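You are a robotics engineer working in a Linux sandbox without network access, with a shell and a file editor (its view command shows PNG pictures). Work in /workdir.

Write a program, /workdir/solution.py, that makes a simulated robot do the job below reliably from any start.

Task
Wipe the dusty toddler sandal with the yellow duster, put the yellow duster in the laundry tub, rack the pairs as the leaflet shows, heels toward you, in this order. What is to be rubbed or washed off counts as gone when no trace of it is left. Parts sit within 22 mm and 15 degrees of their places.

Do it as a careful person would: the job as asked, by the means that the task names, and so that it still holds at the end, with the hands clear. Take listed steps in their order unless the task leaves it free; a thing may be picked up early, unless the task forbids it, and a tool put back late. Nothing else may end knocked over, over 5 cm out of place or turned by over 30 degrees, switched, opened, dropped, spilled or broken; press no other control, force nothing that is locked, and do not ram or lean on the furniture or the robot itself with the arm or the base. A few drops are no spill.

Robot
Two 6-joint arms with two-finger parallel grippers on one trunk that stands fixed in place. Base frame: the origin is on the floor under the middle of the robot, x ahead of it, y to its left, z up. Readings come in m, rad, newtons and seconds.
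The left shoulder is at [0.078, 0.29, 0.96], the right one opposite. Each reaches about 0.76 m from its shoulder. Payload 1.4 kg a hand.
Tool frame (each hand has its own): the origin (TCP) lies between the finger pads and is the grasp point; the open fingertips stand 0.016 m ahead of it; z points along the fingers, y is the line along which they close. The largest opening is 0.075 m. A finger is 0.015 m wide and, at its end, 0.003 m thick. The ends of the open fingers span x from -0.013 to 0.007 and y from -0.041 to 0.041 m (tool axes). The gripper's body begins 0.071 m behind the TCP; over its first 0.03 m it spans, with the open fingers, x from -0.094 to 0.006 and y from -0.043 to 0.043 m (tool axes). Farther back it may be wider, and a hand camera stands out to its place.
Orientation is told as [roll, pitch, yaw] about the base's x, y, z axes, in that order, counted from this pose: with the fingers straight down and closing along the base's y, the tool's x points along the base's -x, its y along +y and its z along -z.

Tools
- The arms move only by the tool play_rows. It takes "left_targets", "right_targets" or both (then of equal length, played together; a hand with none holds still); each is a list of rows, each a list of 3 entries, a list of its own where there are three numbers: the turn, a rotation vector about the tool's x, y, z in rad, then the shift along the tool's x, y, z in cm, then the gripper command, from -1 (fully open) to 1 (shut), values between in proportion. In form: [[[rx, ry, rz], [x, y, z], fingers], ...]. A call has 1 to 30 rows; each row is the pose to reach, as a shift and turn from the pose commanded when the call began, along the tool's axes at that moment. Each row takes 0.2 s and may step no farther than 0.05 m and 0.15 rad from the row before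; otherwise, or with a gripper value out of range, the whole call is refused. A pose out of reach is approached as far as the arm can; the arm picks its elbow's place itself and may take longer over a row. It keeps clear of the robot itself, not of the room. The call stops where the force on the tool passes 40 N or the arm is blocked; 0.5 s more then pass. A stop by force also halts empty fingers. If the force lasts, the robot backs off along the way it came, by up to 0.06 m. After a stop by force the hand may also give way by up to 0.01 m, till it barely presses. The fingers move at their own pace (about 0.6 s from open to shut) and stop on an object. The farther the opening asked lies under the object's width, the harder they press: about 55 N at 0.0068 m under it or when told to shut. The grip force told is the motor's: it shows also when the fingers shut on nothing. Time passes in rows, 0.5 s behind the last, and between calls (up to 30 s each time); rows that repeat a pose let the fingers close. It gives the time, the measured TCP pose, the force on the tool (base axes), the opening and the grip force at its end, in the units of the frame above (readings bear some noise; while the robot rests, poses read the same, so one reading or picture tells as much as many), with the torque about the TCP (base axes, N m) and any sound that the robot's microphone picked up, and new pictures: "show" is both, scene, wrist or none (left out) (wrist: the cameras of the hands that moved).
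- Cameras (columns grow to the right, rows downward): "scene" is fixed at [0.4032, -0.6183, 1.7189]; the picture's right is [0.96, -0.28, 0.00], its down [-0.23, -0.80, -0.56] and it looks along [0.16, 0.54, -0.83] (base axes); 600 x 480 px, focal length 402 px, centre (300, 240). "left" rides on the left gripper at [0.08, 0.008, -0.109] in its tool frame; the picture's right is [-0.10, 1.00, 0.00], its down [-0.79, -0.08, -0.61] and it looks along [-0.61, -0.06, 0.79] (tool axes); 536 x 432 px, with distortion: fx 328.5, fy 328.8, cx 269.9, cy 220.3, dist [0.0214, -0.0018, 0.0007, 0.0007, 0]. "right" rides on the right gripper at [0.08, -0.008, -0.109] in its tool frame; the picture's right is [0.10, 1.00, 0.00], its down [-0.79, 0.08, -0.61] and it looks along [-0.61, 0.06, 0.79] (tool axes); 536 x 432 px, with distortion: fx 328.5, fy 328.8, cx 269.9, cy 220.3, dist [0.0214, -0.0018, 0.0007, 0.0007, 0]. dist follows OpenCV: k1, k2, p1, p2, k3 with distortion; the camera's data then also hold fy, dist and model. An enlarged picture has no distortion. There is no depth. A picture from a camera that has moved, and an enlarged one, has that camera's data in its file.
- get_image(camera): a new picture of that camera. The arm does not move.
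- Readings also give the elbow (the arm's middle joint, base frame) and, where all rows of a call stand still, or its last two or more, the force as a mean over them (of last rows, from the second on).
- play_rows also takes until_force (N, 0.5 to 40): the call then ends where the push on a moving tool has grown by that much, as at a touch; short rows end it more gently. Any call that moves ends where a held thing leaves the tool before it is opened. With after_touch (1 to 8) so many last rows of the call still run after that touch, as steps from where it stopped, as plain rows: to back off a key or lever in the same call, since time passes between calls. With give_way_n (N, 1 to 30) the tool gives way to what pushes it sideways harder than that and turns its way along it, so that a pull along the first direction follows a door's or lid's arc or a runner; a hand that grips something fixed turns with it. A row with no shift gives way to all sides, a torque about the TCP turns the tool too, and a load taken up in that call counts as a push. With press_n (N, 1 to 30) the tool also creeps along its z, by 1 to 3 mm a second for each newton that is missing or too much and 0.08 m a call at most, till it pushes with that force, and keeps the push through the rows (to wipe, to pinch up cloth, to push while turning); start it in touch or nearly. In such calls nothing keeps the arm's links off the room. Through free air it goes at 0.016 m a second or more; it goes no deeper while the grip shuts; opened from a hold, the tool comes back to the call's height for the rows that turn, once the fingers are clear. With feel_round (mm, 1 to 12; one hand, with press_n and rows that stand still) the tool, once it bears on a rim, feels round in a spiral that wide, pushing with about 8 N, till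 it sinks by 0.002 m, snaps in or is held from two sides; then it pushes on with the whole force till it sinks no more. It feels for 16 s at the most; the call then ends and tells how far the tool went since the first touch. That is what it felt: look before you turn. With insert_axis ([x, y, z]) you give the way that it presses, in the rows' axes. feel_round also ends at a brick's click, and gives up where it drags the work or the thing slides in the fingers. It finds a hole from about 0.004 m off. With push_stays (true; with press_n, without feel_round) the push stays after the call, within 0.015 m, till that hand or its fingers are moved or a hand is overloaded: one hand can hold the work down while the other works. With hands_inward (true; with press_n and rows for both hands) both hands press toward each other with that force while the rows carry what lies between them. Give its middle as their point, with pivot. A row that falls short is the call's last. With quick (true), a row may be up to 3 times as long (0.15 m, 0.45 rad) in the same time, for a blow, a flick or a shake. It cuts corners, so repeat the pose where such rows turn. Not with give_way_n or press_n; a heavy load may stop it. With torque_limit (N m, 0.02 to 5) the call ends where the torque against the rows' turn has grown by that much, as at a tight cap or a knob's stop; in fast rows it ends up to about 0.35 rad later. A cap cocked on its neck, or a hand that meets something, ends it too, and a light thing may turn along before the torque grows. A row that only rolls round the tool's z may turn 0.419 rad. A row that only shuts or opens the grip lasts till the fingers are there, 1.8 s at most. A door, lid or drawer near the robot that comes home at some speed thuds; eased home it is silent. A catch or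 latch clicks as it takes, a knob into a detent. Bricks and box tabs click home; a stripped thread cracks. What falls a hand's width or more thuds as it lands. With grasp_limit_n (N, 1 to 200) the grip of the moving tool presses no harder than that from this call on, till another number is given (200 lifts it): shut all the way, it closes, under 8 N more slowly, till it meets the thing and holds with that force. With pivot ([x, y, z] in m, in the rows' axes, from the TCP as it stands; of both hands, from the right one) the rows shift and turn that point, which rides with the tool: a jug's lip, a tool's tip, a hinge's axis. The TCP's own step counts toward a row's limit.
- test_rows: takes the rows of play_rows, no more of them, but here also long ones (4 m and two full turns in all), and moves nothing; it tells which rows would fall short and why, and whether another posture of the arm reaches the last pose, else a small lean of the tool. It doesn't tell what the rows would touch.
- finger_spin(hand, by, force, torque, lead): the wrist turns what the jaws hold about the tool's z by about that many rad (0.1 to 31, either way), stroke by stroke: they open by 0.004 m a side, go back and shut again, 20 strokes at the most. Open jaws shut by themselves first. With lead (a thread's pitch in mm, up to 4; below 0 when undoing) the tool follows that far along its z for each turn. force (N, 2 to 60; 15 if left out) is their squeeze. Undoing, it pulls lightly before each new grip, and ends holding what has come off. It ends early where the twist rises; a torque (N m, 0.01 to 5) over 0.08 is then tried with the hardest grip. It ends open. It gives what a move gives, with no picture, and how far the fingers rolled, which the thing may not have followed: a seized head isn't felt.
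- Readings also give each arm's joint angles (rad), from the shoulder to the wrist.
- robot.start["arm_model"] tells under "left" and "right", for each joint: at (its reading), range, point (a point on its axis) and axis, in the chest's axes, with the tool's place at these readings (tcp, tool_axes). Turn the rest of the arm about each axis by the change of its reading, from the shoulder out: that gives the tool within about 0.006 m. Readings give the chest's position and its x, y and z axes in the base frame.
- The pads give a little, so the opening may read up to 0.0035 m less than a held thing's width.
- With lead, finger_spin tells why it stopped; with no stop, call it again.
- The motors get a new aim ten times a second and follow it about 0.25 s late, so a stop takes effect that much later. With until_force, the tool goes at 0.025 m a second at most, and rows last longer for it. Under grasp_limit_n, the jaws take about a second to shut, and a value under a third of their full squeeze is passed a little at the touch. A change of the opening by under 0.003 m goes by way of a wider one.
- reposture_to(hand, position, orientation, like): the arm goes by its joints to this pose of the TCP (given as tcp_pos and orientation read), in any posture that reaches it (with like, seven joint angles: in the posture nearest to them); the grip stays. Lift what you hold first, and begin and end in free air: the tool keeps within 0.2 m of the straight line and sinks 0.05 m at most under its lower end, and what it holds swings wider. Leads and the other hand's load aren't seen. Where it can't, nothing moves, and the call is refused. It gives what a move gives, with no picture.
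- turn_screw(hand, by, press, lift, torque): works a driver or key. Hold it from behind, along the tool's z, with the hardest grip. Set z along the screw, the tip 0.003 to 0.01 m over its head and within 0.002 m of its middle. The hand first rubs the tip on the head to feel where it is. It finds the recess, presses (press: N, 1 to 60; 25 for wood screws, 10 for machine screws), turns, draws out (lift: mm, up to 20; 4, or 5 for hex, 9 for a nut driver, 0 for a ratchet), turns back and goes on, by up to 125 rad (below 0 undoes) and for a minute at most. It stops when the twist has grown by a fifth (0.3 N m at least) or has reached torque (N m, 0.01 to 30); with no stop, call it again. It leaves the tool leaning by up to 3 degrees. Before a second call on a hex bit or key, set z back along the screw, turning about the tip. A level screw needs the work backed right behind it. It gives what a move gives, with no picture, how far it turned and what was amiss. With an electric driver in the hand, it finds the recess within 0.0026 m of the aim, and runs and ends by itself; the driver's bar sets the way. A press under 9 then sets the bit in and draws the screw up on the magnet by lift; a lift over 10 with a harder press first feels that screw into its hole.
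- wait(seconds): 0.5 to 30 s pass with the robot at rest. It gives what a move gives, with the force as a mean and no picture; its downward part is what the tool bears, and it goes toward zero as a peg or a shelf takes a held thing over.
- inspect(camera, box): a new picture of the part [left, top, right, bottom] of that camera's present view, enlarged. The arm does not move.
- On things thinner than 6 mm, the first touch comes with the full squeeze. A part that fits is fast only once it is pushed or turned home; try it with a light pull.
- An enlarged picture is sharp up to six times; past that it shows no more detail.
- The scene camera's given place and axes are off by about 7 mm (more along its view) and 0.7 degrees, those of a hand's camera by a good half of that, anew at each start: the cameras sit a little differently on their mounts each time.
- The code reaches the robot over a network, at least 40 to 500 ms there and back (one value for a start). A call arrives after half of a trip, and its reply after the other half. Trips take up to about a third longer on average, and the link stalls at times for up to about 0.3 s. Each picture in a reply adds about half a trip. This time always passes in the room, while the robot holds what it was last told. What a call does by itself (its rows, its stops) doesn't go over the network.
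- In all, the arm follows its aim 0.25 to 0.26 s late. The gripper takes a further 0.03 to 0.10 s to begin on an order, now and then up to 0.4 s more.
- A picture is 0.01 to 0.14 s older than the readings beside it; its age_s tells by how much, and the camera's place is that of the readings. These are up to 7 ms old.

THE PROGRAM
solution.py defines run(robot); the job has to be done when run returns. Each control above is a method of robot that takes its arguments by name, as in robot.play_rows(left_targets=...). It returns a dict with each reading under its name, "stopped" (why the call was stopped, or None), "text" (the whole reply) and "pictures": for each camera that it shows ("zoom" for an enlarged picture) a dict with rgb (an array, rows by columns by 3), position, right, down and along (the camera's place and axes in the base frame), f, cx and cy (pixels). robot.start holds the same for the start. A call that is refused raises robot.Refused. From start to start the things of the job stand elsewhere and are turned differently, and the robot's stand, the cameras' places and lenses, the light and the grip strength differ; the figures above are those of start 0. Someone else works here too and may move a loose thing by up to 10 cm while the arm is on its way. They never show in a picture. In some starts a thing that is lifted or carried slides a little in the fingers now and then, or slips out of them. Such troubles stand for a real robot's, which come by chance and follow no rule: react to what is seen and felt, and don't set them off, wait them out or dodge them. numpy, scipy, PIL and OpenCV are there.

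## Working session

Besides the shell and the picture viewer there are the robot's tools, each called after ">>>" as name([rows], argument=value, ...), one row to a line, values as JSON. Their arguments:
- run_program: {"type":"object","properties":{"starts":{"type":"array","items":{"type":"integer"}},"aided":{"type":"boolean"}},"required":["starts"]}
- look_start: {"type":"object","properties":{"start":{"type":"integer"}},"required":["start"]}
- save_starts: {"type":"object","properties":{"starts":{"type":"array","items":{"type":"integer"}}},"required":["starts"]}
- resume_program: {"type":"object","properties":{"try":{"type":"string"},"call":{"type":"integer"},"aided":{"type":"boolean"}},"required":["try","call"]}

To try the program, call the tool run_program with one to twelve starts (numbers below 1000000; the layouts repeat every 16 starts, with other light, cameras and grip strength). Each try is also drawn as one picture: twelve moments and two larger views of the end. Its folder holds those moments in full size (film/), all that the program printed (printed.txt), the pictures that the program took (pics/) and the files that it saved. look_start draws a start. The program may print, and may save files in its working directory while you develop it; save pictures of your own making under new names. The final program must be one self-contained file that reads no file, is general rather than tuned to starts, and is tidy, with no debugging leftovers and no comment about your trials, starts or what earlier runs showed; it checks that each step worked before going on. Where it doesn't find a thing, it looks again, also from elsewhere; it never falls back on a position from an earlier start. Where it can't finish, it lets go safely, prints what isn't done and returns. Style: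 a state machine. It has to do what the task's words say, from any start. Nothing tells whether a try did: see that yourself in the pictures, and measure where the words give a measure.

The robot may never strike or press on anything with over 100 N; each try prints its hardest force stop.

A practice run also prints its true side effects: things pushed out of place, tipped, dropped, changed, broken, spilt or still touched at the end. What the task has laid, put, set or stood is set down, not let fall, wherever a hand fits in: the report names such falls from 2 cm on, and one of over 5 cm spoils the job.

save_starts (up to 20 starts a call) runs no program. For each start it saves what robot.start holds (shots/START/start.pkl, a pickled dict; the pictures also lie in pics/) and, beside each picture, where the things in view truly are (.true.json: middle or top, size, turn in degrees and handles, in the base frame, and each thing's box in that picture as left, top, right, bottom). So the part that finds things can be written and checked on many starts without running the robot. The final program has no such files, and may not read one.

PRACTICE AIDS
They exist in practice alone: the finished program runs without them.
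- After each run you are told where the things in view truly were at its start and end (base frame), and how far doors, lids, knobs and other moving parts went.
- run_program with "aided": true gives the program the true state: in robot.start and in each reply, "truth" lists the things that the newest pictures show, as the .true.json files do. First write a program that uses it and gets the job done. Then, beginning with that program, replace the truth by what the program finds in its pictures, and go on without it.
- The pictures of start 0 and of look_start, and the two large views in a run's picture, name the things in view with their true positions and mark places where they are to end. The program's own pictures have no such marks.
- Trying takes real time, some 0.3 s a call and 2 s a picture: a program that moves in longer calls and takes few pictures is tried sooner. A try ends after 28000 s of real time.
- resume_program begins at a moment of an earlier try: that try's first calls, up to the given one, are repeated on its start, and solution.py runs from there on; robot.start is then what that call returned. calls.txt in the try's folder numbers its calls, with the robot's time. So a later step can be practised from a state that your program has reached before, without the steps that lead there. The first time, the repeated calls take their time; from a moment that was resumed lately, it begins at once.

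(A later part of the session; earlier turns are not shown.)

```bash
cd /workdir && cat src/30_vision.py src/50_arm.py
```

```text
# ---------------------------------------------------------------- reading pictures

NOTHING = np.zeros((0, 3, 3))


class View:
    """A picture and the camera that took it."""

    def __init__(self, picture):
        rgb, self.f = np.ascontiguousarray(picture["rgb"]), float(picture["f"])
        self.centre = np.array([picture["cx"], picture["cy"]], float)
        self.eye = np.array(picture["position"], float)
        self.axes = Rotation.from_matrix(np.stack([picture[k] for k in ("right", "down", "along")], 1)).as_matrix()
        self.size = np.array(rgb.shape[1::-1])
        if picture.get("dist") is not None:
            lens = np.array([[self.f, 0, self.centre[0]], [0, picture["fy"], self.centre[1]], [0, 0, 1]])
            rgb = cv2.undistort(rgb, lens, np.array(picture["dist"]))
        self.rgb, self.slopes = rgb, {}
        red, green, blue = np.moveaxis(np.log(cv2.GaussianBlur(rgb.astype(np.float32), (0, 0), 0.7) + 12), -1, 0)
        self.tones = np.stack([red - green, blue - green, (red + green + blue) / 3], -1)
        tones = self.tones[::4, ::4].reshape(-1, 3)
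        grey = tones[(np.abs(tones[:, :2]).max(1) < 0.15) & (tones[:, 2] < 5.5)]
        if len(grey) > 200:
            self.tones[..., :2] -= np.median(grey[:, :2], 0)
        self.likeness = self.colour_likeness()
        self.yellow = ndimage.binary_opening((self.likeness[HUES["yellow"]] > 0.5) & (self.tones[..., 1] < -0.7))
        self.hidden = cv2.dilate(self.yellow.astype(np.uint8), np.ones((5, 5)))
        self.pivot = self.eye

    def project(self, points):
        local = (points - self.eye) @ self.axes
        depth = np.maximum(local[..., 2], 0.01)
        return self.centre + self.f * local[..., :2] / depth[..., None], depth

    def shows(self, points):
        at = self.project(points)[0].round().astype(int)
        inside = np.clip(at, 8, self.size - 9)
        return (at == inside).all(-1) & (self.hidden[inside[..., 1], inside[..., 0]] == 0)

    def onto(self, pixels, height):
        """Where the rays through these pixels meet a level plane."""
        rays = np.concatenate([(pixels - self.centre) / self.f, np.ones_like(pixels[..., :1])], -1) @ self.axes.T
        return self.eye + rays * ((height - self.eye[2]) / np.minimum(rays[..., 2], -1e-3))[..., None]

    def scale(self, point):
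        return self.f / self.project(point)[1]

    def swayed(self, sway):
        """The same picture from a camera shifted by sway[:3] and turned by sway[3:] about the pivot."""
        other, tip = copy.copy(self), turn(sway[3:])
        other.eye, other.axes = self.pivot + sway[:3] + tip @ (self.eye - self.pivot), tip @ self.axes
        return other

    def unswayed(self, points, sways):
        """Where the points would have to be to look as they do from each of the swayed cameras."""
        return self.pivot + (points - self.pivot - sways[:, None, :3]) @ turn(sways[:, 3:])

    def hide(self, triangles=NOTHING, balls=()):
        """Leave out of all matching what lies behind these triangles and balls (x, y, z, radius)."""
        for corners in self.project(triangles)[0].round().astype(np.int32):
            cv2.fillConvexPoly(self.hidden, corners, 1)
        for ball in balls:
            at = self.project(ball[:3])[0].clip(-1e6, 1e6).round().astype(int)
            cv2.circle(self.hidden, at.tolist(), int(ball[3] * self.scale(ball[:3])), 1, -1)

    def colour_likeness(self):
        """For each pixel and colour, how much it speaks for (up to 1) or against (down to -1) that colour."""
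        red, blue, light = np.moveaxis(self.tones, -1, 0).copy()
        odds = []
        for hue, saturation, spread, across, brightness, bright_spread in COLOURS.values():
            c, s = float(np.cos(deg(hue))), float(np.sin(deg(hue)))
            off = 1 + (((c * red + s * blue - saturation) / spread) ** 2 + ((c * blue - s * red) / across) ** 2
                       + ((light - brightness) / bright_spread) ** 2) / 6
            odds.append(0.01 + 1 / (spread * across * bright_spread * np.sqrt(off) * (off * off) ** 2))
        odds = np.array(odds)
        usual = (odds[HUES["table"]] + odds.mean(0)) / 2
        odds[HUES["footbed"]] += odds[HUES["dust"]]
        glare = self.rgb.min(2) > 240
        return np.clip(np.log(odds / usual) / 2.5, -1, 1) * (1 - 0.8 * glare.astype(np.float32))

    def colour(self, points, colours):
        """The likeness of the pixels at these points to the colours with these numbers."""
        at = self.project(points)[0].round().astype(int)
        inside = np.clip(at, 0, self.size - 1)
        return self.likeness[colours, inside[..., 1], inside[..., 0]] * (at == inside).all(-1)

    def edge(self, at, normals, blur):
        """How clearly (0 to 1) an edge with this normal runs through each pixel position."""
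        level = max(0, int(round(2 * np.log2(blur / 0.7))))
        if level not in self.slopes:
            blur = 0.7 * 2 ** (level / 2)
            tones = cv2.GaussianBlur(self.tones * np.float32([2.2, 2.2, 1.7]), (0, 0), blur * 0.8) * (blur / 8)
            dx, dy = cv2.Sobel(tones, -1, 1, 0), cv2.Sobel(tones, -1, 0, 1)
            self.slopes[level] = np.stack([(dx * dx).sum(2), (dx * dy).sum(2), (dy * dy).sum(2)], -1)
        xx, xy, yy = np.moveaxis(cv2.remap(self.slopes[level], at.astype(np.float32), None, cv2.INTER_LINEAR), -1, 0)
        across = xx * normals[:, 0] ** 2 + 2 * xy * normals[:, 0] * normals[:, 1] + yy * normals[:, 1] ** 2
        clear = np.maximum(np.sqrt(np.abs(across)) - np.sqrt(np.abs(xx + yy - across)), 0)
        return clear / (clear + 0.06)


Fit = namedtuple("Fit", "pose colour edges share")


def merit(fit):
    return fit.colour + 2 * fit.edges


class Pattern:
    """What a shape at a pose shows in a view, behind the triangles of other things."""

    def __init__(self, view, shape, pose, others=NOTHING):
        faces, self.areas, edges = shape.marks(view, pose, others)
        self.middles, self.colours = shape.middles[faces], shape.colours[faces]
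        ends = view.project(placed(shape.points, pose))[0][edges]
        run = ends[:, 1] - ends[:, 0]
        self.lengths = np.linalg.norm(run, axis=1) + 1e-6
        self.normals = run[:, ::-1] * [-1, 1] / self.lengths[:, None]
        self.points = shape.points[edges].mean(1)
        self.usable = len(edges) > 10 and self.areas.sum() > 0.1
        self.scale = np.median(view.scale(placed(self.points, pose))) if self.usable else 0.0

    def match(self, view, put, blur):
        """How well colours and edges (blurred by so many metres) agree with the picture, where `put` takes them."""
        colour = view.colour(put(self.middles), self.colours) @ self.areas
        edges = view.edge(view.project(put(self.points))[0], self.normals, blur * self.scale) @ self.lengths
        return colour, edges / self.lengths.sum()

    def rate(self, view, pose):
        if not self.usable:
            return Fit(pose, 0.0, 0.0, 0.0)
        colour, edges = self.match(view, lambda points: placed(points, pose[None]), 0.0007)
        return Fit(pose, colour[0] / self.areas.sum(), edges[0], self.areas.sum())

    def pulls(self, view, at, reach):
        """For each piece of edge, the way (mm) to the nearest clear edge in the picture, and its weight."""
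        per_mm, steps = self.scale / 1000, span(reach, reach / 12)
        clear = view.edge(at + (steps * per_mm)[:, None, None] * self.normals, self.normals, 0.25 * reach * per_mm)
        best = (clear * np.exp(-1.4 * (steps / reach) ** 2)[:, None]).argmax(0)
        trust = clear[best, np.arange(len(best))] ** 2 / (1 + (3 * steps[best] / reach) ** 2)
        return steps[best], np.minimum(self.lengths / per_mm, 12) / 15 * trust


def patterns(view, shapes, poses, others=NOTHING):
    solids = [placed(shape.triangles, pose) for shape, pose in zip(shapes, poses)]
    return [Pattern(view, shape, pose, np.vstack([others] + solids[:i] + solids[i + 1:]))
            for i, (shape, pose) in enumerate(zip(shapes, poses))]


def near_colour(view, colour, places, radius):
    """Those of a grid of places (rows, columns, xyz) that have a patch of the colour within the radius."""
    patch = ndimage.uniform_filter(view.colour(places + 0.03 * UP, HUES[colour]), 3) > 0.35
    step = np.linalg.norm(places[1, 0, :2] - places[0, 0, :2])
    return places[(ndimage.distance_transform_edt(~patch) * step <= radius) & view.shows(places) & patch.any()]


def search(view, shape, places, headings, others=NOTHING, count=6, apart=0.025):
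    """The best rough matches of a shape among these places (x, y, z) and headings, no two of them alike."""
    found = [np.zeros((0, 5))]
    tiles = np.floor(places[:, :2] / 0.09)
    for tile in np.unique(tiles, axis=0):
        part = places[(tiles == tile).all(1)]
        for heading in headings:
            pattern = Pattern(view, shape, np.r_[part.mean(0), heading], others)
            if pattern.usable:
                poses = np.c_[part, np.full(len(part), heading)]
                colour, edges = pattern.match(view, lambda points: placed(points, poses), 0.0035)
                found.append(np.c_[poses, colour + 2 * edges])
    found, best = np.vstack(found), []
    while len(best) < count and len(found):
        best.append(found[found[:, 4].argmax(), :4])
        found = found[(np.linalg.norm(found[:, :3] - best[-1][:3], axis=1) > apart)
                      | (np.cos(found[:, 3] - best[-1][3]) < 0.7)]
    return best


def adjust(view, shapes, poses, gives, spread, sway=np.zeros(6), others=NOTHING, reaches=(7, 5, 4, 3, 2, 1.5)):
    """Pull the edges of shapes onto those of the picture, looking so many mm far in turn.

    Each shape's outline may shift by about its entry in `gives`, and the camera may sway with the covariance `spread`.
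    Gives the sway, the covariance that is left to it, and the fits.
    """
    spreads = [np.diag([give, give, give / shape.radius]) ** 2 for shape, give in zip(shapes, gives)]
    normal = stiffness = np.linalg.inv(block_diag(spread, *spreads))
    state = np.r_[sway, np.zeros(3 * len(shapes))]
    free = np.eye(4)[[0, 1, 3]]
    for number, reach in enumerate((*reaches, None)):
        camera, now = view.swayed(state[:6]), np.reshape(poses, (-1, 4)) + state[6:].reshape(-1, 3) @ free
        if number % 3 == 0 or reach is None:
            seen = patterns(camera, shapes, now, others)
        if reach is None:
            return state[:6], np.linalg.inv(normal)[:6, :6], [pattern.rate(camera, pose) for pattern, pose in zip(seen, now)]
        normal, pull = stiffness.copy(), -stiffness @ state
        cameras = [view.swayed(state[:6] + 1e-4 * unit) for unit in np.eye(6)]
        for i, pattern in enumerate(seen):
            if pattern.usable:
                points = placed(pattern.points, now[i])
                at = camera.project(points)[0]
                moved = [other.project(points)[0] for other in cameras]
                moved += list(camera.project(placed(pattern.points, now[i] + 1e-4 * free))[0])
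                slopes = ((np.array(moved) - at) * pattern.normals).sum(2) * 1e7 / pattern.scale
                ways, weights = pattern.pulls(camera, at, reach)
                index = np.r_[0:6, 6 + 3 * i:9 + 3 * i]
                normal[np.ix_(index, index)] += (slopes * weights) @ slopes.T
                pull[index] += (slopes * weights) @ ways
        state += np.linalg.solve(normal, pull)


def refine(view, shape, pose, others=NOTHING, give=0.03):
    """The fit of one shape near a pose, in the picture of a camera whose place is taken as given."""
    return adjust(view, [shape], [pose], [give], 1e-12 * np.eye(6), others=others)[2][0]


def locate(view, shape, pose, others):
    """The best fit of a shape within a few centimetres of a pose, however it is turned."""
    places = pose[:3] + grid(span(0.03, 0.005), span(0.03, 0.005), [0])
    starts = [pose] + search(view, shape, places, pose[3] + deg(np.arange(0, 360, 15)), others, 4, 0.012)
    return max((refine(view, shape, start, others) for start in starts), key=merit)


def rough_sway(view, shapes, poses, spread):
    """About how far a camera is swayed from its given place, going by things at known poses."""
    random, root = np.random.default_rng(0), np.linalg.cholesky(spread)
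    seen = [(pattern, pose) for pattern, pose in zip(patterns(view, shapes, poses), poses) if pattern.usable]
    draws = np.vstack([np.zeros(6), 1.4 * random.normal(size=(2000, 6))])
    for blur, scatter in ((0.006, 0.35), (0.004, 0.15), (0.0025, 0.0)):
        scores, sways = -0.01 * (draws ** 2).sum(1), draws @ root.T
        for pattern, pose in seen:
            colour, edges = pattern.match(view, lambda points: view.unswayed(placed(points, pose), sways), blur)
            scores += (colour / pattern.areas.sum() + 2 * edges) * min(1, pattern.lengths.sum() / 500)
        best = draws[np.argsort(-scores)[:20]]
        draws = np.vstack([best, np.repeat(best, 30, 0) + scatter * random.normal(size=(600, 6))])
    return root @ best[0]


def finger_cover(position, axes, width):
    """Triangles that stand for what the gripper hides from its own camera."""
    finger = np.array([(0.005, 0.002, 0.019), (-0.005, -0.001, 0.018), (-0.085, 0.0, -0.062), (0.007, 0.034, -0.062)])
    both = [(finger + [0, width / 2, 0]) * [1, side, 1] for side in (1, -1)]
    body = np.array([(0.007, 0.08, -0.06), (0.007, -0.08, -0.06), (-0.09, -0.08, -0.06), (-0.09, 0.08, -0.06)])
    return position + np.array([quad[corners] for quad in both + [body] for corners in ([0, 1, 2], [0, 2, 3])]) @ axes.T


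def mount_error(view, position, axes, width):
    """How far (tool axes) a hand's camera sits from its given place, going by the fingers' edges in its picture."""
    lines = np.array([[(-45.5, 1.5, -29), (-5.5, 0, 16.5)], [(4.5, 3, 16.5), (6.5, 7, -14)], [(6.5, 7, -14), (6.5, 23, -51)]])
    lines = lines[[0, 0, 1, 2]] / 1000 + [0, width / 2, 0]
    lines = np.vstack([lines, lines * [1, -1, 1]])
    along = np.linspace(0.08, 0.92, 8)[:, None, None]
    points = position + (lines[:, 0] + along * (lines[:, 1] - lines[:, 0])).reshape(-1, 3) @ axes.T
    run = np.tile(np.diff(view.project(position + lines @ axes.T)[0], axis=1)[:, 0], (8, 1))
    normals = run[:, ::-1] * [-1, 1] / np.linalg.norm(run, axis=1, keepdims=True)
    errors = grid(span(0.008, 0.001), span(0.009, 0.0005), span(0.006, 0.001))
    clear = view.edge(view.project(points - (errors @ axes.T)[:, None])[0], normals, 1.4).mean(1)
    return errors[(clear - 1000 * (errors ** 2).sum(1)).argmax()]


# ---------------------------------------------------------------- moving an arm

def hand_balls(opening):
    """The outside of a hand, as balls (x, y, z, radius in tool axes): fingers first, then body, wrist and camera."""
    finger = np.array([(5, 3, 16), (-7, 3, 16), (7, 5, 0), (-20, 4, 0), (7, 9, -15), (-32, 5, -15), (7, 14, -30),
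                       (-45, 6, -30), (7, 23, -51), (-30, 16, -51), (-68, 8, -44), (-90, 8, -58), (7, 34, -60)]) / 1000
    finger = np.c_[finger + [0, opening / 2, 0], np.zeros(len(finger))]
    rest = np.array([(-10, 27, -85, 17), (-10, -27, -85, 17), (-78, 27, -85, 17), (-78, -27, -85, 17),
                     (-44, 0, -166, 50), (40, 0, -130, 12), (89, 8, -121, 20), (89, -8, -121, 20)]) / 1000
    return np.vstack([finger, finger * [1, -1, 1, 1], rest])


# By how much each joint's order has to lead it to overcome its friction (rad).
FRICTION = np.array([0.0035, 0.013, 0.005, 0.004, 0.0045, 0.0045])

# How large an arm's faults may be: each joint against its reading, the arm's place, the camera's shift and turn.
FAULTS = np.array([0.012, 0.006, 0.006, 0.055, 0.03, 0.03] + [0.012, 0.012, 0.006] + [0.003] * 3 + [0.007] * 3)


class Arm:
    """Plays tool paths and keeps the latest readings. Poses are as the scene camera has them, postures as read.

    The `faults` lead from the one to the other. They are learnt from the hand's pictures; `doubt` is their covariance.
    """

    def __init__(self, robot, side):
        self.robot, self.side = robot, side
        self.kin = Kinematics(robot.start["arm_model"][side], np.array(robot.start["chest position"]))
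        self.faults, self.doubt, self.mount = np.zeros(len(FAULTS)), np.diag(FAULTS ** 2), None
        self.read(robot.start)
        self.wanted, self.ordered = self.now, self.now
        self.opening, self.load = self.width, None
        self.rest = np.array([SIDES[side] * 1.15, 1.5, 1.6, 1.45, 0.0, 0.0])

    def read(self, reply):
        axes = Rotation.from_euler("xyz", reply[self.side + "_orientation"]).as_matrix() @ FINGERS_DOWN
        self.now = self.kin.posture(np.array(reply[self.side + "_tcp_pos"]), axes)
        self.width = reply[self.side + "_gripper_width"]
        self.pictures = reply.get("pictures")

    def pose(self, posture):
        position, axes = self.kin.pose(posture + self.faults[:6])
        return position + self.faults[6:9], axes

    def posture(self, position, axes):
        return self.kin.posture(position - self.faults[6:9], axes) - self.faults[:6]

    def slack(self, position, axes):
        return self.kin.slack(self.posture(position, axes))

    @property
    def position(self):
        return self.pose(self.now)[0]

    @property
    def axes(self):
        return self.pose(self.now)[1]

    @property
    def aim(self):
        return self.pose(self.wanted)[0]

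    @property
    def lag(self):
        """How far the tool stands above its aim."""
        return self.position[2] - self.aim[2]

    @property
    def parked(self):
        return np.abs(self.now - self.rest).max() < 0.1

    @property
    def holds(self):
        """The thing that the fingers were shut on, as long as they still feel it."""
        return self.load if self.width > 0.0006 else None

    @property
    def influence(self):
        """How each of the faults (columns) sways the hand's camera."""
        positions, axes = self.pose(self.now + 1e-4 * np.eye(6))
        joints = np.c_[positions - self.position, turn_vector(axes @ self.axes.T)].T / 1e-4
        return np.c_[joints, np.eye(6, 3), np.kron(np.eye(2), self.axes)]

    @property
    def spread(self):
        """The covariance of the sway that the hand's camera may have."""
        return self.influence @ self.doubt @ self.influence.T + np.diag([0.001] * 3 + [0.006] * 3) ** 2

    def learn(self, sway, spread):
        """A picture has shown the camera to be swayed by this much, with this covariance left."""
        gain = self.doubt @ self.influence.T @ np.linalg.inv(self.spread)
        self.doubt = self.doubt - gain @ (self.spread - spread) @ gain.T + np.diag(np.minimum(0.12 * FAULTS, 0.002)) ** 2
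        self.faults = self.faults + gain @ sway

    def photograph(self):
        """A picture of this hand's camera, taken with open fingers, as a view from where the hand is taken to be."""
        self.stand(show="wrist")
        view = View(self.pictures[self.side])
        view.pivot, axes = self.kin.pose(self.now)
        view = view.swayed(np.r_[self.position - view.pivot, turn_vector(self.axes @ axes.T)])
        if self.mount is None:
            self.mount = mount_error(view, self.position, self.axes, self.width)
        view.eye, view.pivot = view.eye + self.axes @ self.mount, self.position
        view.hide(finger_cover(self.position, self.axes, self.width))
        return view.swayed(self.influence[:, 9:] @ self.faults[9:])

    def balls(self, posture):
        """Balls that cover the whole arm in a posture."""
        joints, axes = self.kin.chain(posture + self.faults[:6])
        links = np.linspace(joints[:3], joints[1:4], 7).reshape(-1, 3)
        hand = hand_balls(self.width)
        centres = np.vstack([links, joints[-1] + hand[:, :3] @ axes.T]) + self.faults[6:9]
        return np.c_[centres, np.r_[np.full(len(links), 0.06), hand[:, 3] + 0.02]]

    def follow(self, postures, step=0.04):
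        """Pass through closely spaced postures in rows of about `step` metres, each joint's order leading it."""
        wanted = np.vstack([self.wanted, self.kin.limited(postures)])
        orders = [self.ordered]
        for before, after in zip(wanted, wanted[1:]):
            orders.append(after + np.clip(orders[-1] - before + 6 * (after - before), -FRICTION, FRICTION))
        positions, axes = self.kin.pose(np.array(orders))
        turns = turn_vector(axes[1:] @ np.swapaxes(axes[:-1], 1, 2))
        legs = np.maximum(np.linalg.norm(np.diff(positions, axis=0), axis=1) / step,
                          np.linalg.norm(turns, axis=1) / min(0.14, 5 * step))
        marks = np.r_[0, np.cumsum(legs + 1e-9)]
        rows = make_interp_spline(marks, orders, k=1)(np.linspace(0, marks[-1], int(marks[-1]) + 2)[1:])
        for first in range(0, len(rows), 30):
            self.play(rows[first:first + 30])
        self.wanted = wanted[-1]

    def play(self, orders, **options):
        (start, start_axes), (positions, axes) = self.kin.pose(self.ordered), self.kin.pose(orders)
        fingers = float(np.clip(1 - 2 * self.opening / FULL_OPENING, -1, 1))
        turns, shifts = turn_vector(start_axes.T @ axes), 100 * (positions - start) @ start_axes
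        rows = [[by.tolist(), shift.tolist(), fingers] for by, shift in zip(turns, shifts)]
        reply = self.robot.play_rows(**{self.side + "_targets": rows}, **options)
        self.read(reply)
        self.ordered = orders[-1]
        if reply["stopped"] or "out of reach" in reply["text"]:
            self.wanted = self.ordered = self.now
            raise Trouble(f"the {self.side} hand was stopped: {reply['stopped'] or 'out of reach'}")

    def stand(self, rows=1, **options):
        self.play(np.tile(self.ordered, (rows, 1)), **options)

    def grip(self, thing):
        self.opening, self.load = 0.0, thing
        self.stand(3)

    def release(self, opening):
        self.opening, self.load = min(opening, FULL_OPENING), None
        self.stand(3)

    def move(self, position, step, axes=None):
        """Move the aim in a straight line."""
        start, start_axes = self.pose(self.wanted)
        twist = np.zeros(3) if axes is None else turn_vector(axes @ start_axes.T)
        parts = np.linspace(0, 1, 21)[1:, None]
        self.follow(self.posture(start + parts * (position - start), turn(parts * twist) @ start_axes), step)

    def shift(self, by, step):
        self.move(self.aim + by, step)

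    def settle(self, position, axes, within=0.003, tries=2):
        """Make up for what the soft joints still lag, in free air. Gives what is left of the way."""
        for _ in range(tries):
            twist = turn_vector(axes @ self.axes.T)
            if np.linalg.norm(position - self.position) < within and np.linalg.norm(twist) < 12 * within:
                break
            self.follow(self.wanted + np.linspace(0, 0.8, 5)[1:, None] * (self.posture(position, axes) - self.now), 0.008)
        return position - self.position
```

```bash
cd /workdir && cat src/40_scene.py src/60_plan.py
```

```text
# ---------------------------------------------------------------- where the things are

class Trouble(Exception):
    """A step did not go as it should."""


class Thing:
    """A thing's shape and its pose (x, y, z, heading) as the scene camera has it; None while not known.

    `last_fit` is how it showed in the last survey. While it is `doubtful`, it needs a close look.
    """

    def __init__(self, name, shape):
        self.name, self.shape, self.held = name, shape, False
        self.put(None)

    def put(self, pose, doubtful=False):
        self.pose, self.doubtful, self.last_fit = pose, doubtful, None

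    @property
    def solid(self):
        return placed(self.shape.triangles, self.pose)

    def distance(self, points):
        return self.shape.distance(unplaced(points, self.pose))


class Shoe(Thing):
    """Until it is `told` from its mate, a shoe's pose may be that of the mate."""

    def __init__(self, kind, foot, place):
        super().__init__(f"{'left' if foot > 0 else 'right'} {kind}", shoe_shape(KINDS[kind], foot))
        self.kind, self.foot, self.place = KINDS[kind], foot, place
        self.told, self.reseated = False, 0


def apart(pose, other):
    """How far two poses are from each other, counting a turn by what it does 5 cm from the middle."""
    return max(np.linalg.norm(pose[:2] - other[:2]), 0.05 * abs(wrap(pose[3] - other[3])))


def close(pose, other, shift, twist):
    return np.linalg.norm(pose[:3] - other[:3]) < shift and abs(wrap(pose[3] - other[3])) < twist


class Scene:
    """Finds the things of the job in pictures, and keeps track of them."""

    def __init__(self, robot):
        self.robot = robot
        self.camera = View(robot.start["pictures"]["scene"])
        self.rack, self.tub = Thing("rack", rack_shape()), Thing("tub", tub_shape())
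        self.leaflet = Thing("leaflet", block_shape(0.1, 0.36, 0.26, "white"))
        self.duster = Thing("duster", block_shape(0.06, 0.06, 0.03, "yellow"))
        self.shoes = [Shoe(*step) for step in LEAFLET]
        self.sandal = None
        self.cloth = np.zeros((0, 3))
        self.ground = np.zeros((0, 2))
        self.cover = np.zeros((0, 4))
        self.views = []

    def known(self, *but):
        """The things with a modelled look whose poses are known."""
        return [t for t in (self.rack, self.tub, *self.shoes) if t.pose is not None and t not in but]

    def obstacles(self, *but):
        return self.known(*but) + [t for t in (self.leaflet, self.duster) if t.pose is not None and t not in but]

    def solids(self, *but):
        return np.vstack([NOTHING] + [thing.solid for thing in self.known(*but)])

    def missing(self):
        return [shoe for shoe in self.shoes if shoe.pose is None and not shoe.held]

    def pair(self, shoe):
        return [mate for mate in self.shoes if mate.kind is shoe.kind]

    def goal(self, shoe, back=0.005):
        """A shoe's pose in the leaflet, taken back a little to keep its toe off the rack's rail."""
        return np.r_[spot((-0.0034 - back, shoe.place, RACK_TOP), self.rack.pose), self.rack.pose[3]]

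    def near_goal(self, shoe):
        return shoe.pose is not None and close(shoe.pose, self.goal(shoe, 0.0), 0.018, deg(12))

    def racked(self, shoe):
        """Whether a shoe stands well at its place, or well enough once it has been set right twice."""
        return self.near_goal(shoe) and (shoe.reseated >= 2 or close(shoe.pose, self.goal(shoe, 0.006), 0.01, deg(7)))

    def floor(self, points):
        """The height of what bears a thing at these places: the rack, the tub or the table."""
        height = np.full(points.shape[:-1], TABLE)
        for thing, half, top in ((self.rack, (0.086, 0.3), RACK_TOP), (self.tub, (0.09, 0.083), 0.004)):
            if thing.pose is not None:
                height[(np.abs(unplaced(points, thing.pose)[..., :2]) < half).all(-1)] += top
        return height

    def on_table(self, points):
        """Which of the points lie among the places where things have stood, and so surely over the table."""
        sides = np.roll(self.ground, -1, 0) - self.ground
        arms = points[..., None, :2] - self.ground
        return (sides[:, 0] * arms[..., 1] - sides[:, 1] * arms[..., 0] >= 0).all(-1)

    def places(self, xs, ys):
        """A grid of places given in the rack's axes, each at the height of what lies there."""
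        places = placed(grid(xs, ys, [0.0]), self.rack.pose)
        places[:, 2] = self.floor(places)
        return places.reshape(len(xs), len(ys), 3)

    def vacant(self, points, margin):
        free = np.ones(len(points), bool)
        for shoe in self.known(self.rack, self.tub):
            free &= shoe.distance(points) > margin
        return free

    def zoom(self, points):
        """An enlarged picture of the part of the scene that holds these points, without what the arms cover."""
        at, full = self.camera.project(points)[0], self.camera.size
        size = np.ceil(full * np.clip((np.ptp(at, axis=0) / full).max(), 1 / 7, 1)).astype(int)
        corner = np.clip((at.min(0) + at.max(0) - size) / 2, 0, full - size).astype(int)
        reply = self.robot.inspect(camera="scene", box=[*corner.tolist(), *(corner + size).tolist()])
        view = View(reply["pictures"]["zoom"])
        view.hide(balls=self.cover)
        return view

    def close_up(self, pose):
        return self.zoom(pose[:3] + grid([-0.09, 0.09], [-0.09, 0.09], [0.0, 0.05]))

    def best_view(self, pose):
        return min(self.views, key=lambda view: np.abs(view.project(pose[:3] + 0.02 * UP)[0] / view.size - 0.5).max())

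    def survey(self, cover):
        """Look at the whole table past the balls that cover the arms; note the things that look changed."""
        self.cover = cover
        if self.rack.pose is None:
            self.find_rack()
        self.views = [self.zoom(placed(grid([-0.3, 0.08], [-0.06 * end, 0.6 * end], [0.0, 0.07]), self.rack.pose))
                      for end in (1, -1)]
        self.follow_rack()
        self.find_duster(self.views)
        for thing in self.known(self.rack):
            fit = refine(self.best_view(thing.pose), thing.shape, thing.pose, self.solids(thing))
            if fit.share > 0.5:
                before = thing.last_fit or fit
                thing.doubtful |= merit(fit) < merit(before) - 0.5 or merit(fit) > 1.3 and apart(fit.pose, before.pose) > 0.012
                thing.last_fit = fit
        if self.tub.pose is None or self.tub.doubtful:
            self.find_tub(self.views)

    def find_rack(self):
        view = View(self.robot.get_image(camera="scene")["pictures"]["scene"])
        xs, ys = np.arange(0.35, 1.0, 0.008), span(0.45, 0.008)
        places = near_colour(view, "wood", grid(xs, ys, [TABLE]).reshape(len(xs), -1, 3), 0.01)
        starts = search(view, self.rack.shape, places, deg(span(24, 3)), count=4, apart=0.02)
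        fit = max((refine(view, self.rack.shape, pose) for pose in starts), key=merit, default=None)
        if fit is None or merit(fit) < 1.4:
            raise Trouble("the rack is not to be seen")
        self.rack.pose, self.leaflet.pose = fit.pose, None

    def follow_rack(self):
        """Fit the rack in both views. Its slats repeat, so the poses one slat to each side are tried too."""
        tries = []
        for slats in (0, 1, -1):
            start = np.r_[spot((0, 0.0356 * slats, 0), self.rack.pose), self.rack.pose[3]]
            fits = [refine(view, self.rack.shape, start, self.solids(self.rack)) for view in self.views]
            tries.append(np.average([np.r_[fit.pose, merit(fit)] for fit in fits], 0, [fit.share + 1e-6 for fit in fits]))
            if self.leaflet.pose is not None and apart(tries[0], self.rack.pose) < 0.004:
                return
        best = max(tries, key=lambda row: row[4])
        if best[4] < 1.2:
            self.rack.pose = None
            raise Trouble("the rack is not where it was")
        self.rack.pose, self.leaflet.pose = best[:4], np.r_[spot((0.225, 0, 0), best[:4]), best[3]]

    def find_duster(self, views):
        """The duster is the largest yellow patch; `cloth` holds points of it."""
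        patches = []
        for view in views:
            labels, count = ndimage.label(view.yellow)
            for label in np.flatnonzero(np.bincount(labels.ravel())[1:] > 80) + 1:
                pixels = np.argwhere(labels == label)[::3, ::-1].astype(float)
                height = np.median(self.floor(view.onto(pixels, TABLE + 0.03))) + 0.013
                points = view.onto(pixels, height)
                if np.linalg.norm(points.mean(0) - self.rack.pose[:3]) < 0.75:
                    patches.append((len(points) / view.scale(points.mean(0)) ** 2, points))
        self.cloth = max(patches, key=lambda patch: patch[0], default=(0, np.zeros((0, 3))))[1]
        self.duster.pose = np.r_[self.cloth.mean(0) - 0.013 * UP, 0.0] if len(self.cloth) else None

    def find_tub(self, views):
        fits = []
        for view in views:
            places = near_colour(view, "aqua", self.places(span(0.3, 0.01), span(0.7, 0.01)), 0.07)
            starts = search(view, self.tub.shape, places[places[:, 2] == TABLE], deg(np.arange(-80, 91, 10)), count=4)
            fits += [refine(view, self.tub.shape, pose, self.solids(self.tub)) for pose in starts]
        fit = max((fit for fit in fits if fit.share > 0.3 and merit(fit) > 1.3), key=merit, default=None)
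        self.tub.put(fit.pose if fit else self.tub.pose)

    def find_shoes(self, views):
        """Search for the missing shoes, taking the clearest first. Gives those that were found."""
        missing = self.missing()
        for shoe in missing:
            shoe.told &= not all(mate in missing for mate in self.pair(shoe))
        places = self.places(np.arange(-0.34, 0.2, 0.007), span(0.68, 0.007))
        for _ in range(2):
            fits = []
            for shoe in self.missing():
                if shoe.foot < 0 and self.pair(shoe)[0] in self.missing():
                    continue
                for view in views:
                    near = near_colour(view, shoe.kind.colour, places, 0.035)
                    near = near[self.vacant(near, 0.012)]
                    starts = search(view, shoe.shape, near, deg(np.arange(0, 360, 15)), self.solids())
                    fits += [(refine(view, shoe.shape, pose, self.solids()), shoe.kind) for pose in starts]
            for fit, kind in sorted(fits, key=lambda pair: -merit(pair[0]) - 0.3 * pair[0].share):
                shoe = next((shoe for shoe in self.missing() if shoe.kind is kind), None)
                spine = placed(grid(span(0.05, 0.025), [0], [0.02]), fit.pose)
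                if shoe and merit(fit) > 1.25 and fit.share > 0.35 and self.vacant(spine, 0.008).all():
                    shoe.put(fit.pose)
        return [shoe for shoe in missing if shoe.pose is not None]

    def search(self):
        """Find the missing shoes in the latest views of the scene camera, and fit each in a close-up."""
        for shoe in self.find_shoes(self.views):
            fit = locate(self.close_up(shoe.pose), shoe.shape, shoe.pose, self.solids(shoe))
            shoe.put(fit.pose, merit(fit) < 1.6 or fit.share < 0.6)

    def mark_ground(self):
        feet = [placed(thing.shape.points * 0.9, thing.pose)[:, :2] for thing in self.known()]
        self.ground = cv2.convexHull(np.vstack(feet + [self.ground]).astype(np.float32))[:, 0]

    def dust(self, view, sandal):
        """How much yellower than the bare footbed its rear and its front half are; nan where they do not show."""
        def blueness(station, half_length, half_width):
            points = placed(grid(station + span(half_length, 0.001), span(half_width, 0.001), [0.0155]), sandal.pose)
            seen = view.shows(points) & ~covered(view, points, self.solids())
            at = view.project(points[seen])[0].round().astype(int)
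            return np.mean(view.tones[at[:, 1], at[:, 0], :2] @ [-1, 1]) if seen.mean() > 0.4 else np.nan

        bare = np.fmax(blueness(-0.068, 0.002, 0.006), blueness(0.0, 0.003, 0.012))
        return bare - np.array([blueness(-0.05, 0.01, 0.014), blueness(-0.024, 0.009, 0.014)])

    def duster_in_tub(self, margin):
        inside = np.abs(unplaced(self.cloth, self.tub.pose)[:, :2]) < np.array([0.097, 0.09]) + margin
        return inside.all(1).mean() > 0.8

    def confirm(self, thing, cover):
        """Make sure that a thing is still where it was, if enough of it shows past the arms."""
        self.cover = cover
        fit = refine(self.close_up(thing.pose), thing.shape, thing.pose, self.solids(thing))
        if fit.share > 0.3 and (merit(fit) < 1.1 or apart(fit.pose, thing.pose) > 0.015):
            thing.doubtful = True
            raise Trouble(f"the {thing.name} has moved")

    def leftness(self, view, shoe):
        """How much better a shoe's edges fit a left shoe's shape than a right one's."""
        nudges = grid(span(0.002, 0.001), span(0.003, 0.0005), span(0.004, 0.004), span(0.05, 0.01))
        poses = np.c_[placed(nudges[:, :3], shoe.pose), shoe.pose[3] + nudges[:, 3]]
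        left, right = (Pattern(view, mate.shape, shoe.pose, self.solids(shoe)) for mate in self.pair(shoe))
        if not (left.usable and right.usable):
            return 0.0
        left, right = (seen.match(view, lambda points: placed(points, poses), 0.0007)[1].max() for seen in (left, right))
        return left - right

    def sight(self, arm, subject=None, just_seen=False):
        """Look through a hand's camera. Corrects the arm's place by the things in view, and fits the subject.

        A subject that has just been seen better stays where it is, unless the picture clearly says otherwise.
        Gives the corrected view and the fits of the things.
        """
        view = arm.photograph()
        things = [t for t in self.known(subject) if view.shows(placed(t.shape.middles, t.pose)).mean() > 0.1]
        shapes, poses = [t.shape for t in things], [t.pose for t in things]
        gives = [0.0005 if t is self.rack else 0.003 for t in things]
        unsure = [subject] if subject else []
        sway = rough_sway(view, shapes + [t.shape for t in unsure], poses + [t.pose for t in unsure], arm.spread)
        if subject:
            sway = adjust(view, shapes, poses, gives, arm.spread, sway, subject.solid)[0]
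            camera, others = view.swayed(sway), self.solids(subject)
            fit, loose = locate(camera, subject.shape, subject.pose, others), 0.01
            if just_seen:
                kept = refine(camera, subject.shape, subject.pose, others, give=0.001)
                if merit(fit) < merit(kept) + min(0.45, 40 * apart(fit.pose, subject.pose)):
                    fit, loose = kept, 0.001
            shapes, poses, gives = shapes + [subject.shape], poses + [fit.pose], gives + [loose]
        sway, spread, fits = adjust(view, shapes, poses, gives, arm.spread, sway, reaches=(5, 4, 3, 2, 2, 1.5))
        arm.learn(sway, spread)
        return view.swayed(sway), dict(zip(things + unsure, fits))


# ---------------------------------------------------------------- planning

NARROW_OPENING = 0.061
WANTED_ROOM = 0.012
FINGERTIP = np.array([0.005, 0.0, 0.016])
CAMERA = np.array([0.08, 0.008, -0.109])

# A way to hold a shoe: so far along it, tilted so, and with the hand's camera at the heel (0) or the toe (pi).
Grasp = namedtuple("Grasp", "arm station tilt facing")
Move = namedtuple("Move", "shoe grasp target cost")


def room(balls, positions, axes, obstacles, lowest=TABLE):
    """How far the balls keep from the table and the obstacles at these tool poses, ignoring what is below `lowest`."""
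    least, lowest = np.zeros(len(positions)), np.broadcast_to(lowest, len(positions))
    for part in np.array_split(np.arange(len(positions)), len(positions) // 2000 + 1):
        points = positions[part, None] + balls[:, :3] @ np.swapaxes(axes[part], 1, 2)
        points[..., 2] = np.maximum(points[..., 2], lowest[part, None])
        least[part] = (points[..., 2] - TABLE - balls[:, 3]).min(1)
        for thing in obstacles:
            near = np.linalg.norm(positions[part] - thing.pose[:3], axis=1) < thing.shape.radius + 0.22
            distances = thing.distance(points[near])
            distances = np.where(distances > 0.055, 1.0, distances - balls[:, 3])
            least[part[near]] = np.minimum(least[part[near]], distances.min(1, initial=1.0))
    return least


def strain(arm, positions, axes, lift=0.06):
    """A cost for tool poses near the limits of an arm; infinite where it could not also lift or aim a bit farther."""
    outward = (positions - arm.kin.base) * [1, 1, 0]
    outward *= 0.008 / np.linalg.norm(outward, axis=-1, keepdims=True)
    slack = np.minimum(arm.slack(positions + outward - 0.008 * UP, axes), arm.slack(positions + lift * UP, axes))
    return np.where(slack > 0.03, 3 * np.maximum(0.3 - slack, 0) ** 2, np.inf)


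def crowding(distance):
    """A cost for coming this near to something."""
    return np.where(distance > 0.0015, 1.5 * np.maximum(1 - distance / WANTED_ROOM, 0) ** 2, np.inf)


def tool_poses(shoe, grasp, poses):
    """Where the tool is when it holds the shoe standing at these poses."""
    return (spot((grasp.station, 0, shoe.kind.grip_height), poses),
            attitude(np.asarray(poses)[..., 3] + grasp.facing, grasp.tilt))


def cheapest(costs, what):
    if not np.isfinite(costs).any():
        raise Trouble(f"there is no way to {what}")
    return np.argmin(costs)


class Planner:
    """Chooses tool poses that an arm can reach and that leave the hand room."""

    def __init__(self, scene, arms):
        self.scene, self.arms = scene, arms
        self.grasps = [Grasp(arm, station, tilt, facing) for arm in arms for station in (-0.04, -0.05)
                       for tilt in deg(np.arange(-12, 64, 3)) for facing in (0.0, np.pi)]

    def costs(self, shoe, poses, obstacles):
        """The cost of each grasp (rows) on the shoe at each pose (columns)."""
        table, balls = np.zeros((len(self.grasps), len(poses))), hand_balls(NARROW_OPENING)
        for row, grasp in zip(table, self.grasps):
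            positions, axes = tool_poses(shoe, grasp, poses)
            row += strain(grasp.arm, positions, axes) + 0.1 * abs(grasp.tilt) + 8 * abs(grasp.station + 0.04)
            able = np.isfinite(row)
            row[able] += crowding(room(balls, positions[able], axes[able], obstacles, poses[able, 2] + WANTED_ROOM))
        return table + 0.5

    def free_poses(self, obstacles):
        """Poses on the table at which a shoe would stand clear of all else."""
        poses = grid(np.arange(-0.23, 0.03, 0.02), span(0.6, 0.02), [0.0], deg(np.arange(0, 360, 15)))
        poses[:, :3] = placed(poses[:, :3], self.scene.rack.pose)
        poses = poses[self.scene.on_table(placed(grid([-0.05, 0.05], [-0.015, 0.015], [0.0]), poses)).all(1)]
        for thing in obstacles:
            spine = placed(grid(span(0.045, 0.0225), [0], [0]), poses)
            poses = poses[thing.distance(spine).min(1) > 0.03 + WANTED_ROOM]
        return poses

    def first_move(self, shoe, obstacles):
        """The first move of the cheapest way to the shoe's place, with the cost of the whole way.

        On the way the shoe may be set down and taken anew, by another grasp or the other hand, up to three times.
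        """
        goal = self.scene.goal(shoe)
        take, give = self.costs(shoe, np.array([shoe.pose, goal]), obstacles).T
        best = Move(shoe, self.grasps[(take + give).argmin()], goal, (take + give).min())
        if best.cost > take.min() + give.min() + 1:
            stops = self.free_poses(obstacles)
            way = np.linalg.norm(stops[:, :3] - shoe.pose[:3], axis=1) + np.linalg.norm(stops[:, :3] - goal[:3], axis=1)
            there = self.costs(shoe, stops, obstacles) + 0.15 * way + 0.03 * np.abs(wrap(stops[:, 3]))
            onward = give
            for _ in range(3):
                by_stop = there + (there + onward[:, None]).min(0)
                onward = np.minimum(give, by_stop.min(1, initial=np.inf))
            number = (take + onward).argmin()
            if take[number] + onward[number] < best.cost:
                best = Move(shoe, self.grasps[number], stops[by_stop[number].argmin()], take[number] + onward[number])
        return best

    def move_aside(self, shoe, away_from):
        """The cheapest move that takes a shoe to a free pose, as far from these points as need be."""
        obstacles = self.scene.obstacles(shoe)
        stops = self.free_poses(obstacles)
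        nearest = np.linalg.norm(stops[:, None, :2] - away_from[:, :2], axis=2).min(1)
        costs = self.costs(shoe, shoe.pose[None], obstacles) + self.costs(shoe, stops, obstacles)
        costs += 30 * np.maximum(0.22 - nearest, 0) + 0.1 * np.abs(wrap(stops[:, 3]))
        grasp, stop = np.unravel_index(cheapest(costs, f"move the {shoe.name} aside"), costs.shape)
        return Move(shoe, self.grasps[grasp], stops[stop], costs[grasp, stop])

    def next_move(self, shoe):
        """A move towards racking the shoe: its own, or that of a shoe in the way."""
        move = self.first_move(shoe, self.scene.obstacles(shoe))
        if np.isfinite(move.cost):
            return move
        busy = np.array([shoe.pose[:3], spot((-0.17, 0, 0), self.scene.goal(shoe))])
        loose = [other for other in self.scene.shoes if other is not shoe and not self.scene.racked(other)]
        loose.sort(key=lambda other: np.linalg.norm(other.pose[:2] - busy[:, :2], axis=1).min())
        for group in [[other] for other in loose[:4]] + [loose[:2], loose[:4]]:
            if group and np.isfinite(self.first_move(shoe, self.scene.obstacles(shoe, *group)).cost):
                return self.move_aside(group[0], busy)
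        raise Trouble(f"there is no way to rack the {shoe.name}")

    def set_down(self, shoe, grasp):
        """The move that takes a held shoe to the nearest free pose."""
        obstacles = self.scene.obstacles()
        stops = self.free_poses(obstacles)
        costs = self.costs(shoe, stops, obstacles)[self.grasps.index(grasp)] + 0.1 * np.abs(wrap(stops[:, 3]))
        costs += 3 * np.linalg.norm(stops[:, :3] - grasp.arm.position, axis=1)
        return Move(shoe, grasp, stops[cheapest(costs, f"set the {shoe.name} down")], costs.min())

    def viewpoint(self, arms, pose, slope, keen):
        """The best arm and tool pose to look at a thing with: along its heading, and down at the slope.

        A slope past the vertical looks against the heading. `keen` is the cost of each radian that the look is off.
        """
        yaw, slopes, twist = grid(deg(np.arange(-180, 180, 20)), deg(np.arange(25, 91, 5)), deg(span(120, 30))).T
        gaze = about(2, pose[3] + yaw) @ about(1, slopes) @ about(0, twist)
        axes, options = gaze @ attitude(0.0, deg(66)), []
        along, across, up = (gaze[..., 0] @ about(2, pose[3])).T
        off = np.abs(np.arctan2(-up, along) - slope) + 2 * np.abs(across)
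        for arm in arms:
            to_tool = -axes @ (CAMERA * [1, SIDES[arm.side], 1])
            positions = pose[:3] + 0.02 * UP - gaze[..., 0] * ((0.095 - to_tool[:, 2]) / -up)[:, None] + to_tool
            costs = strain(arm, positions, axes, 0.01) + keen * off + 0.4 * np.abs(twist) + 0.4 * arm.parked
            able = np.isfinite(costs)
            costs[able] += crowding(room(hand_balls(FULL_OPENING), positions[able], axes[able], self.scene.obstacles()) - 0.01)
            options.append((costs.min(), arm, positions[costs.argmin()], axes[costs.argmin()]))
        return options[cheapest([option[0] for option in options], "get a hand's camera there")][1:]

    def wiping_pose(self, arms, sandal):
        """The best arm and tool axes for rubbing a sandal's footbed; the first of the arms is preferred."""
        twist, tilt = grid(deg(np.arange(-180, 180, 20)), deg(np.arange(10, 56, 5))).T
        axes, options = attitude(sandal.pose[3] + twist, tilt), []
        positions = spot((-0.04, 0, 0.02), sandal.pose) - axes @ FINGERTIP
        for number, arm in enumerate(arms):
            costs = strain(arm, positions + 0.03 * about(2, sandal.pose[3])[:, 0], axes) + strain(arm, positions, axes, 0.15)
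            costs += np.abs(tilt - deg(25)) + 2 * np.abs(twist) + 2 * number
            costs += crowding(room(hand_balls(0.0), positions, axes, self.scene.obstacles(sandal)))
            options.append((costs.min(), arm, axes[costs.argmin()]))
        return options[cheapest([option[0] for option in options], "wipe the sandal")][1:]

    def fingertip_pose(self, arms, points, extra, obstacles, what):
        """The best arm and tool pose that bring the fingertips down on one of the points, each with an extra cost."""
        index, twist, tilt = grid(np.arange(len(points)), deg(span(90, 10)), deg(np.arange(10, 66, 5))).T
        tips, options = points[index.astype(int)], []
        for arm in arms:
            outward = tips - arm.kin.base
            axes = attitude(np.arctan2(outward[:, 1], outward[:, 0]) + twist, tilt)
            positions = tips - axes @ FINGERTIP
            costs = strain(arm, positions, axes) + extra[index.astype(int)] + 0.1 * tilt + 0.2 * np.abs(twist)
            able = np.isfinite(costs)
            spare = room(hand_balls(NARROW_OPENING), positions[able], axes[able], obstacles, tips[able, 2] + WANTED_ROOM)
            costs[able] += crowding(spare - 0.004)
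            options.append((costs.min(), arm, positions[costs.argmin()], axes[costs.argmin()]))
        return options[cheapest([option[0] for option in options], what)][1:]
```

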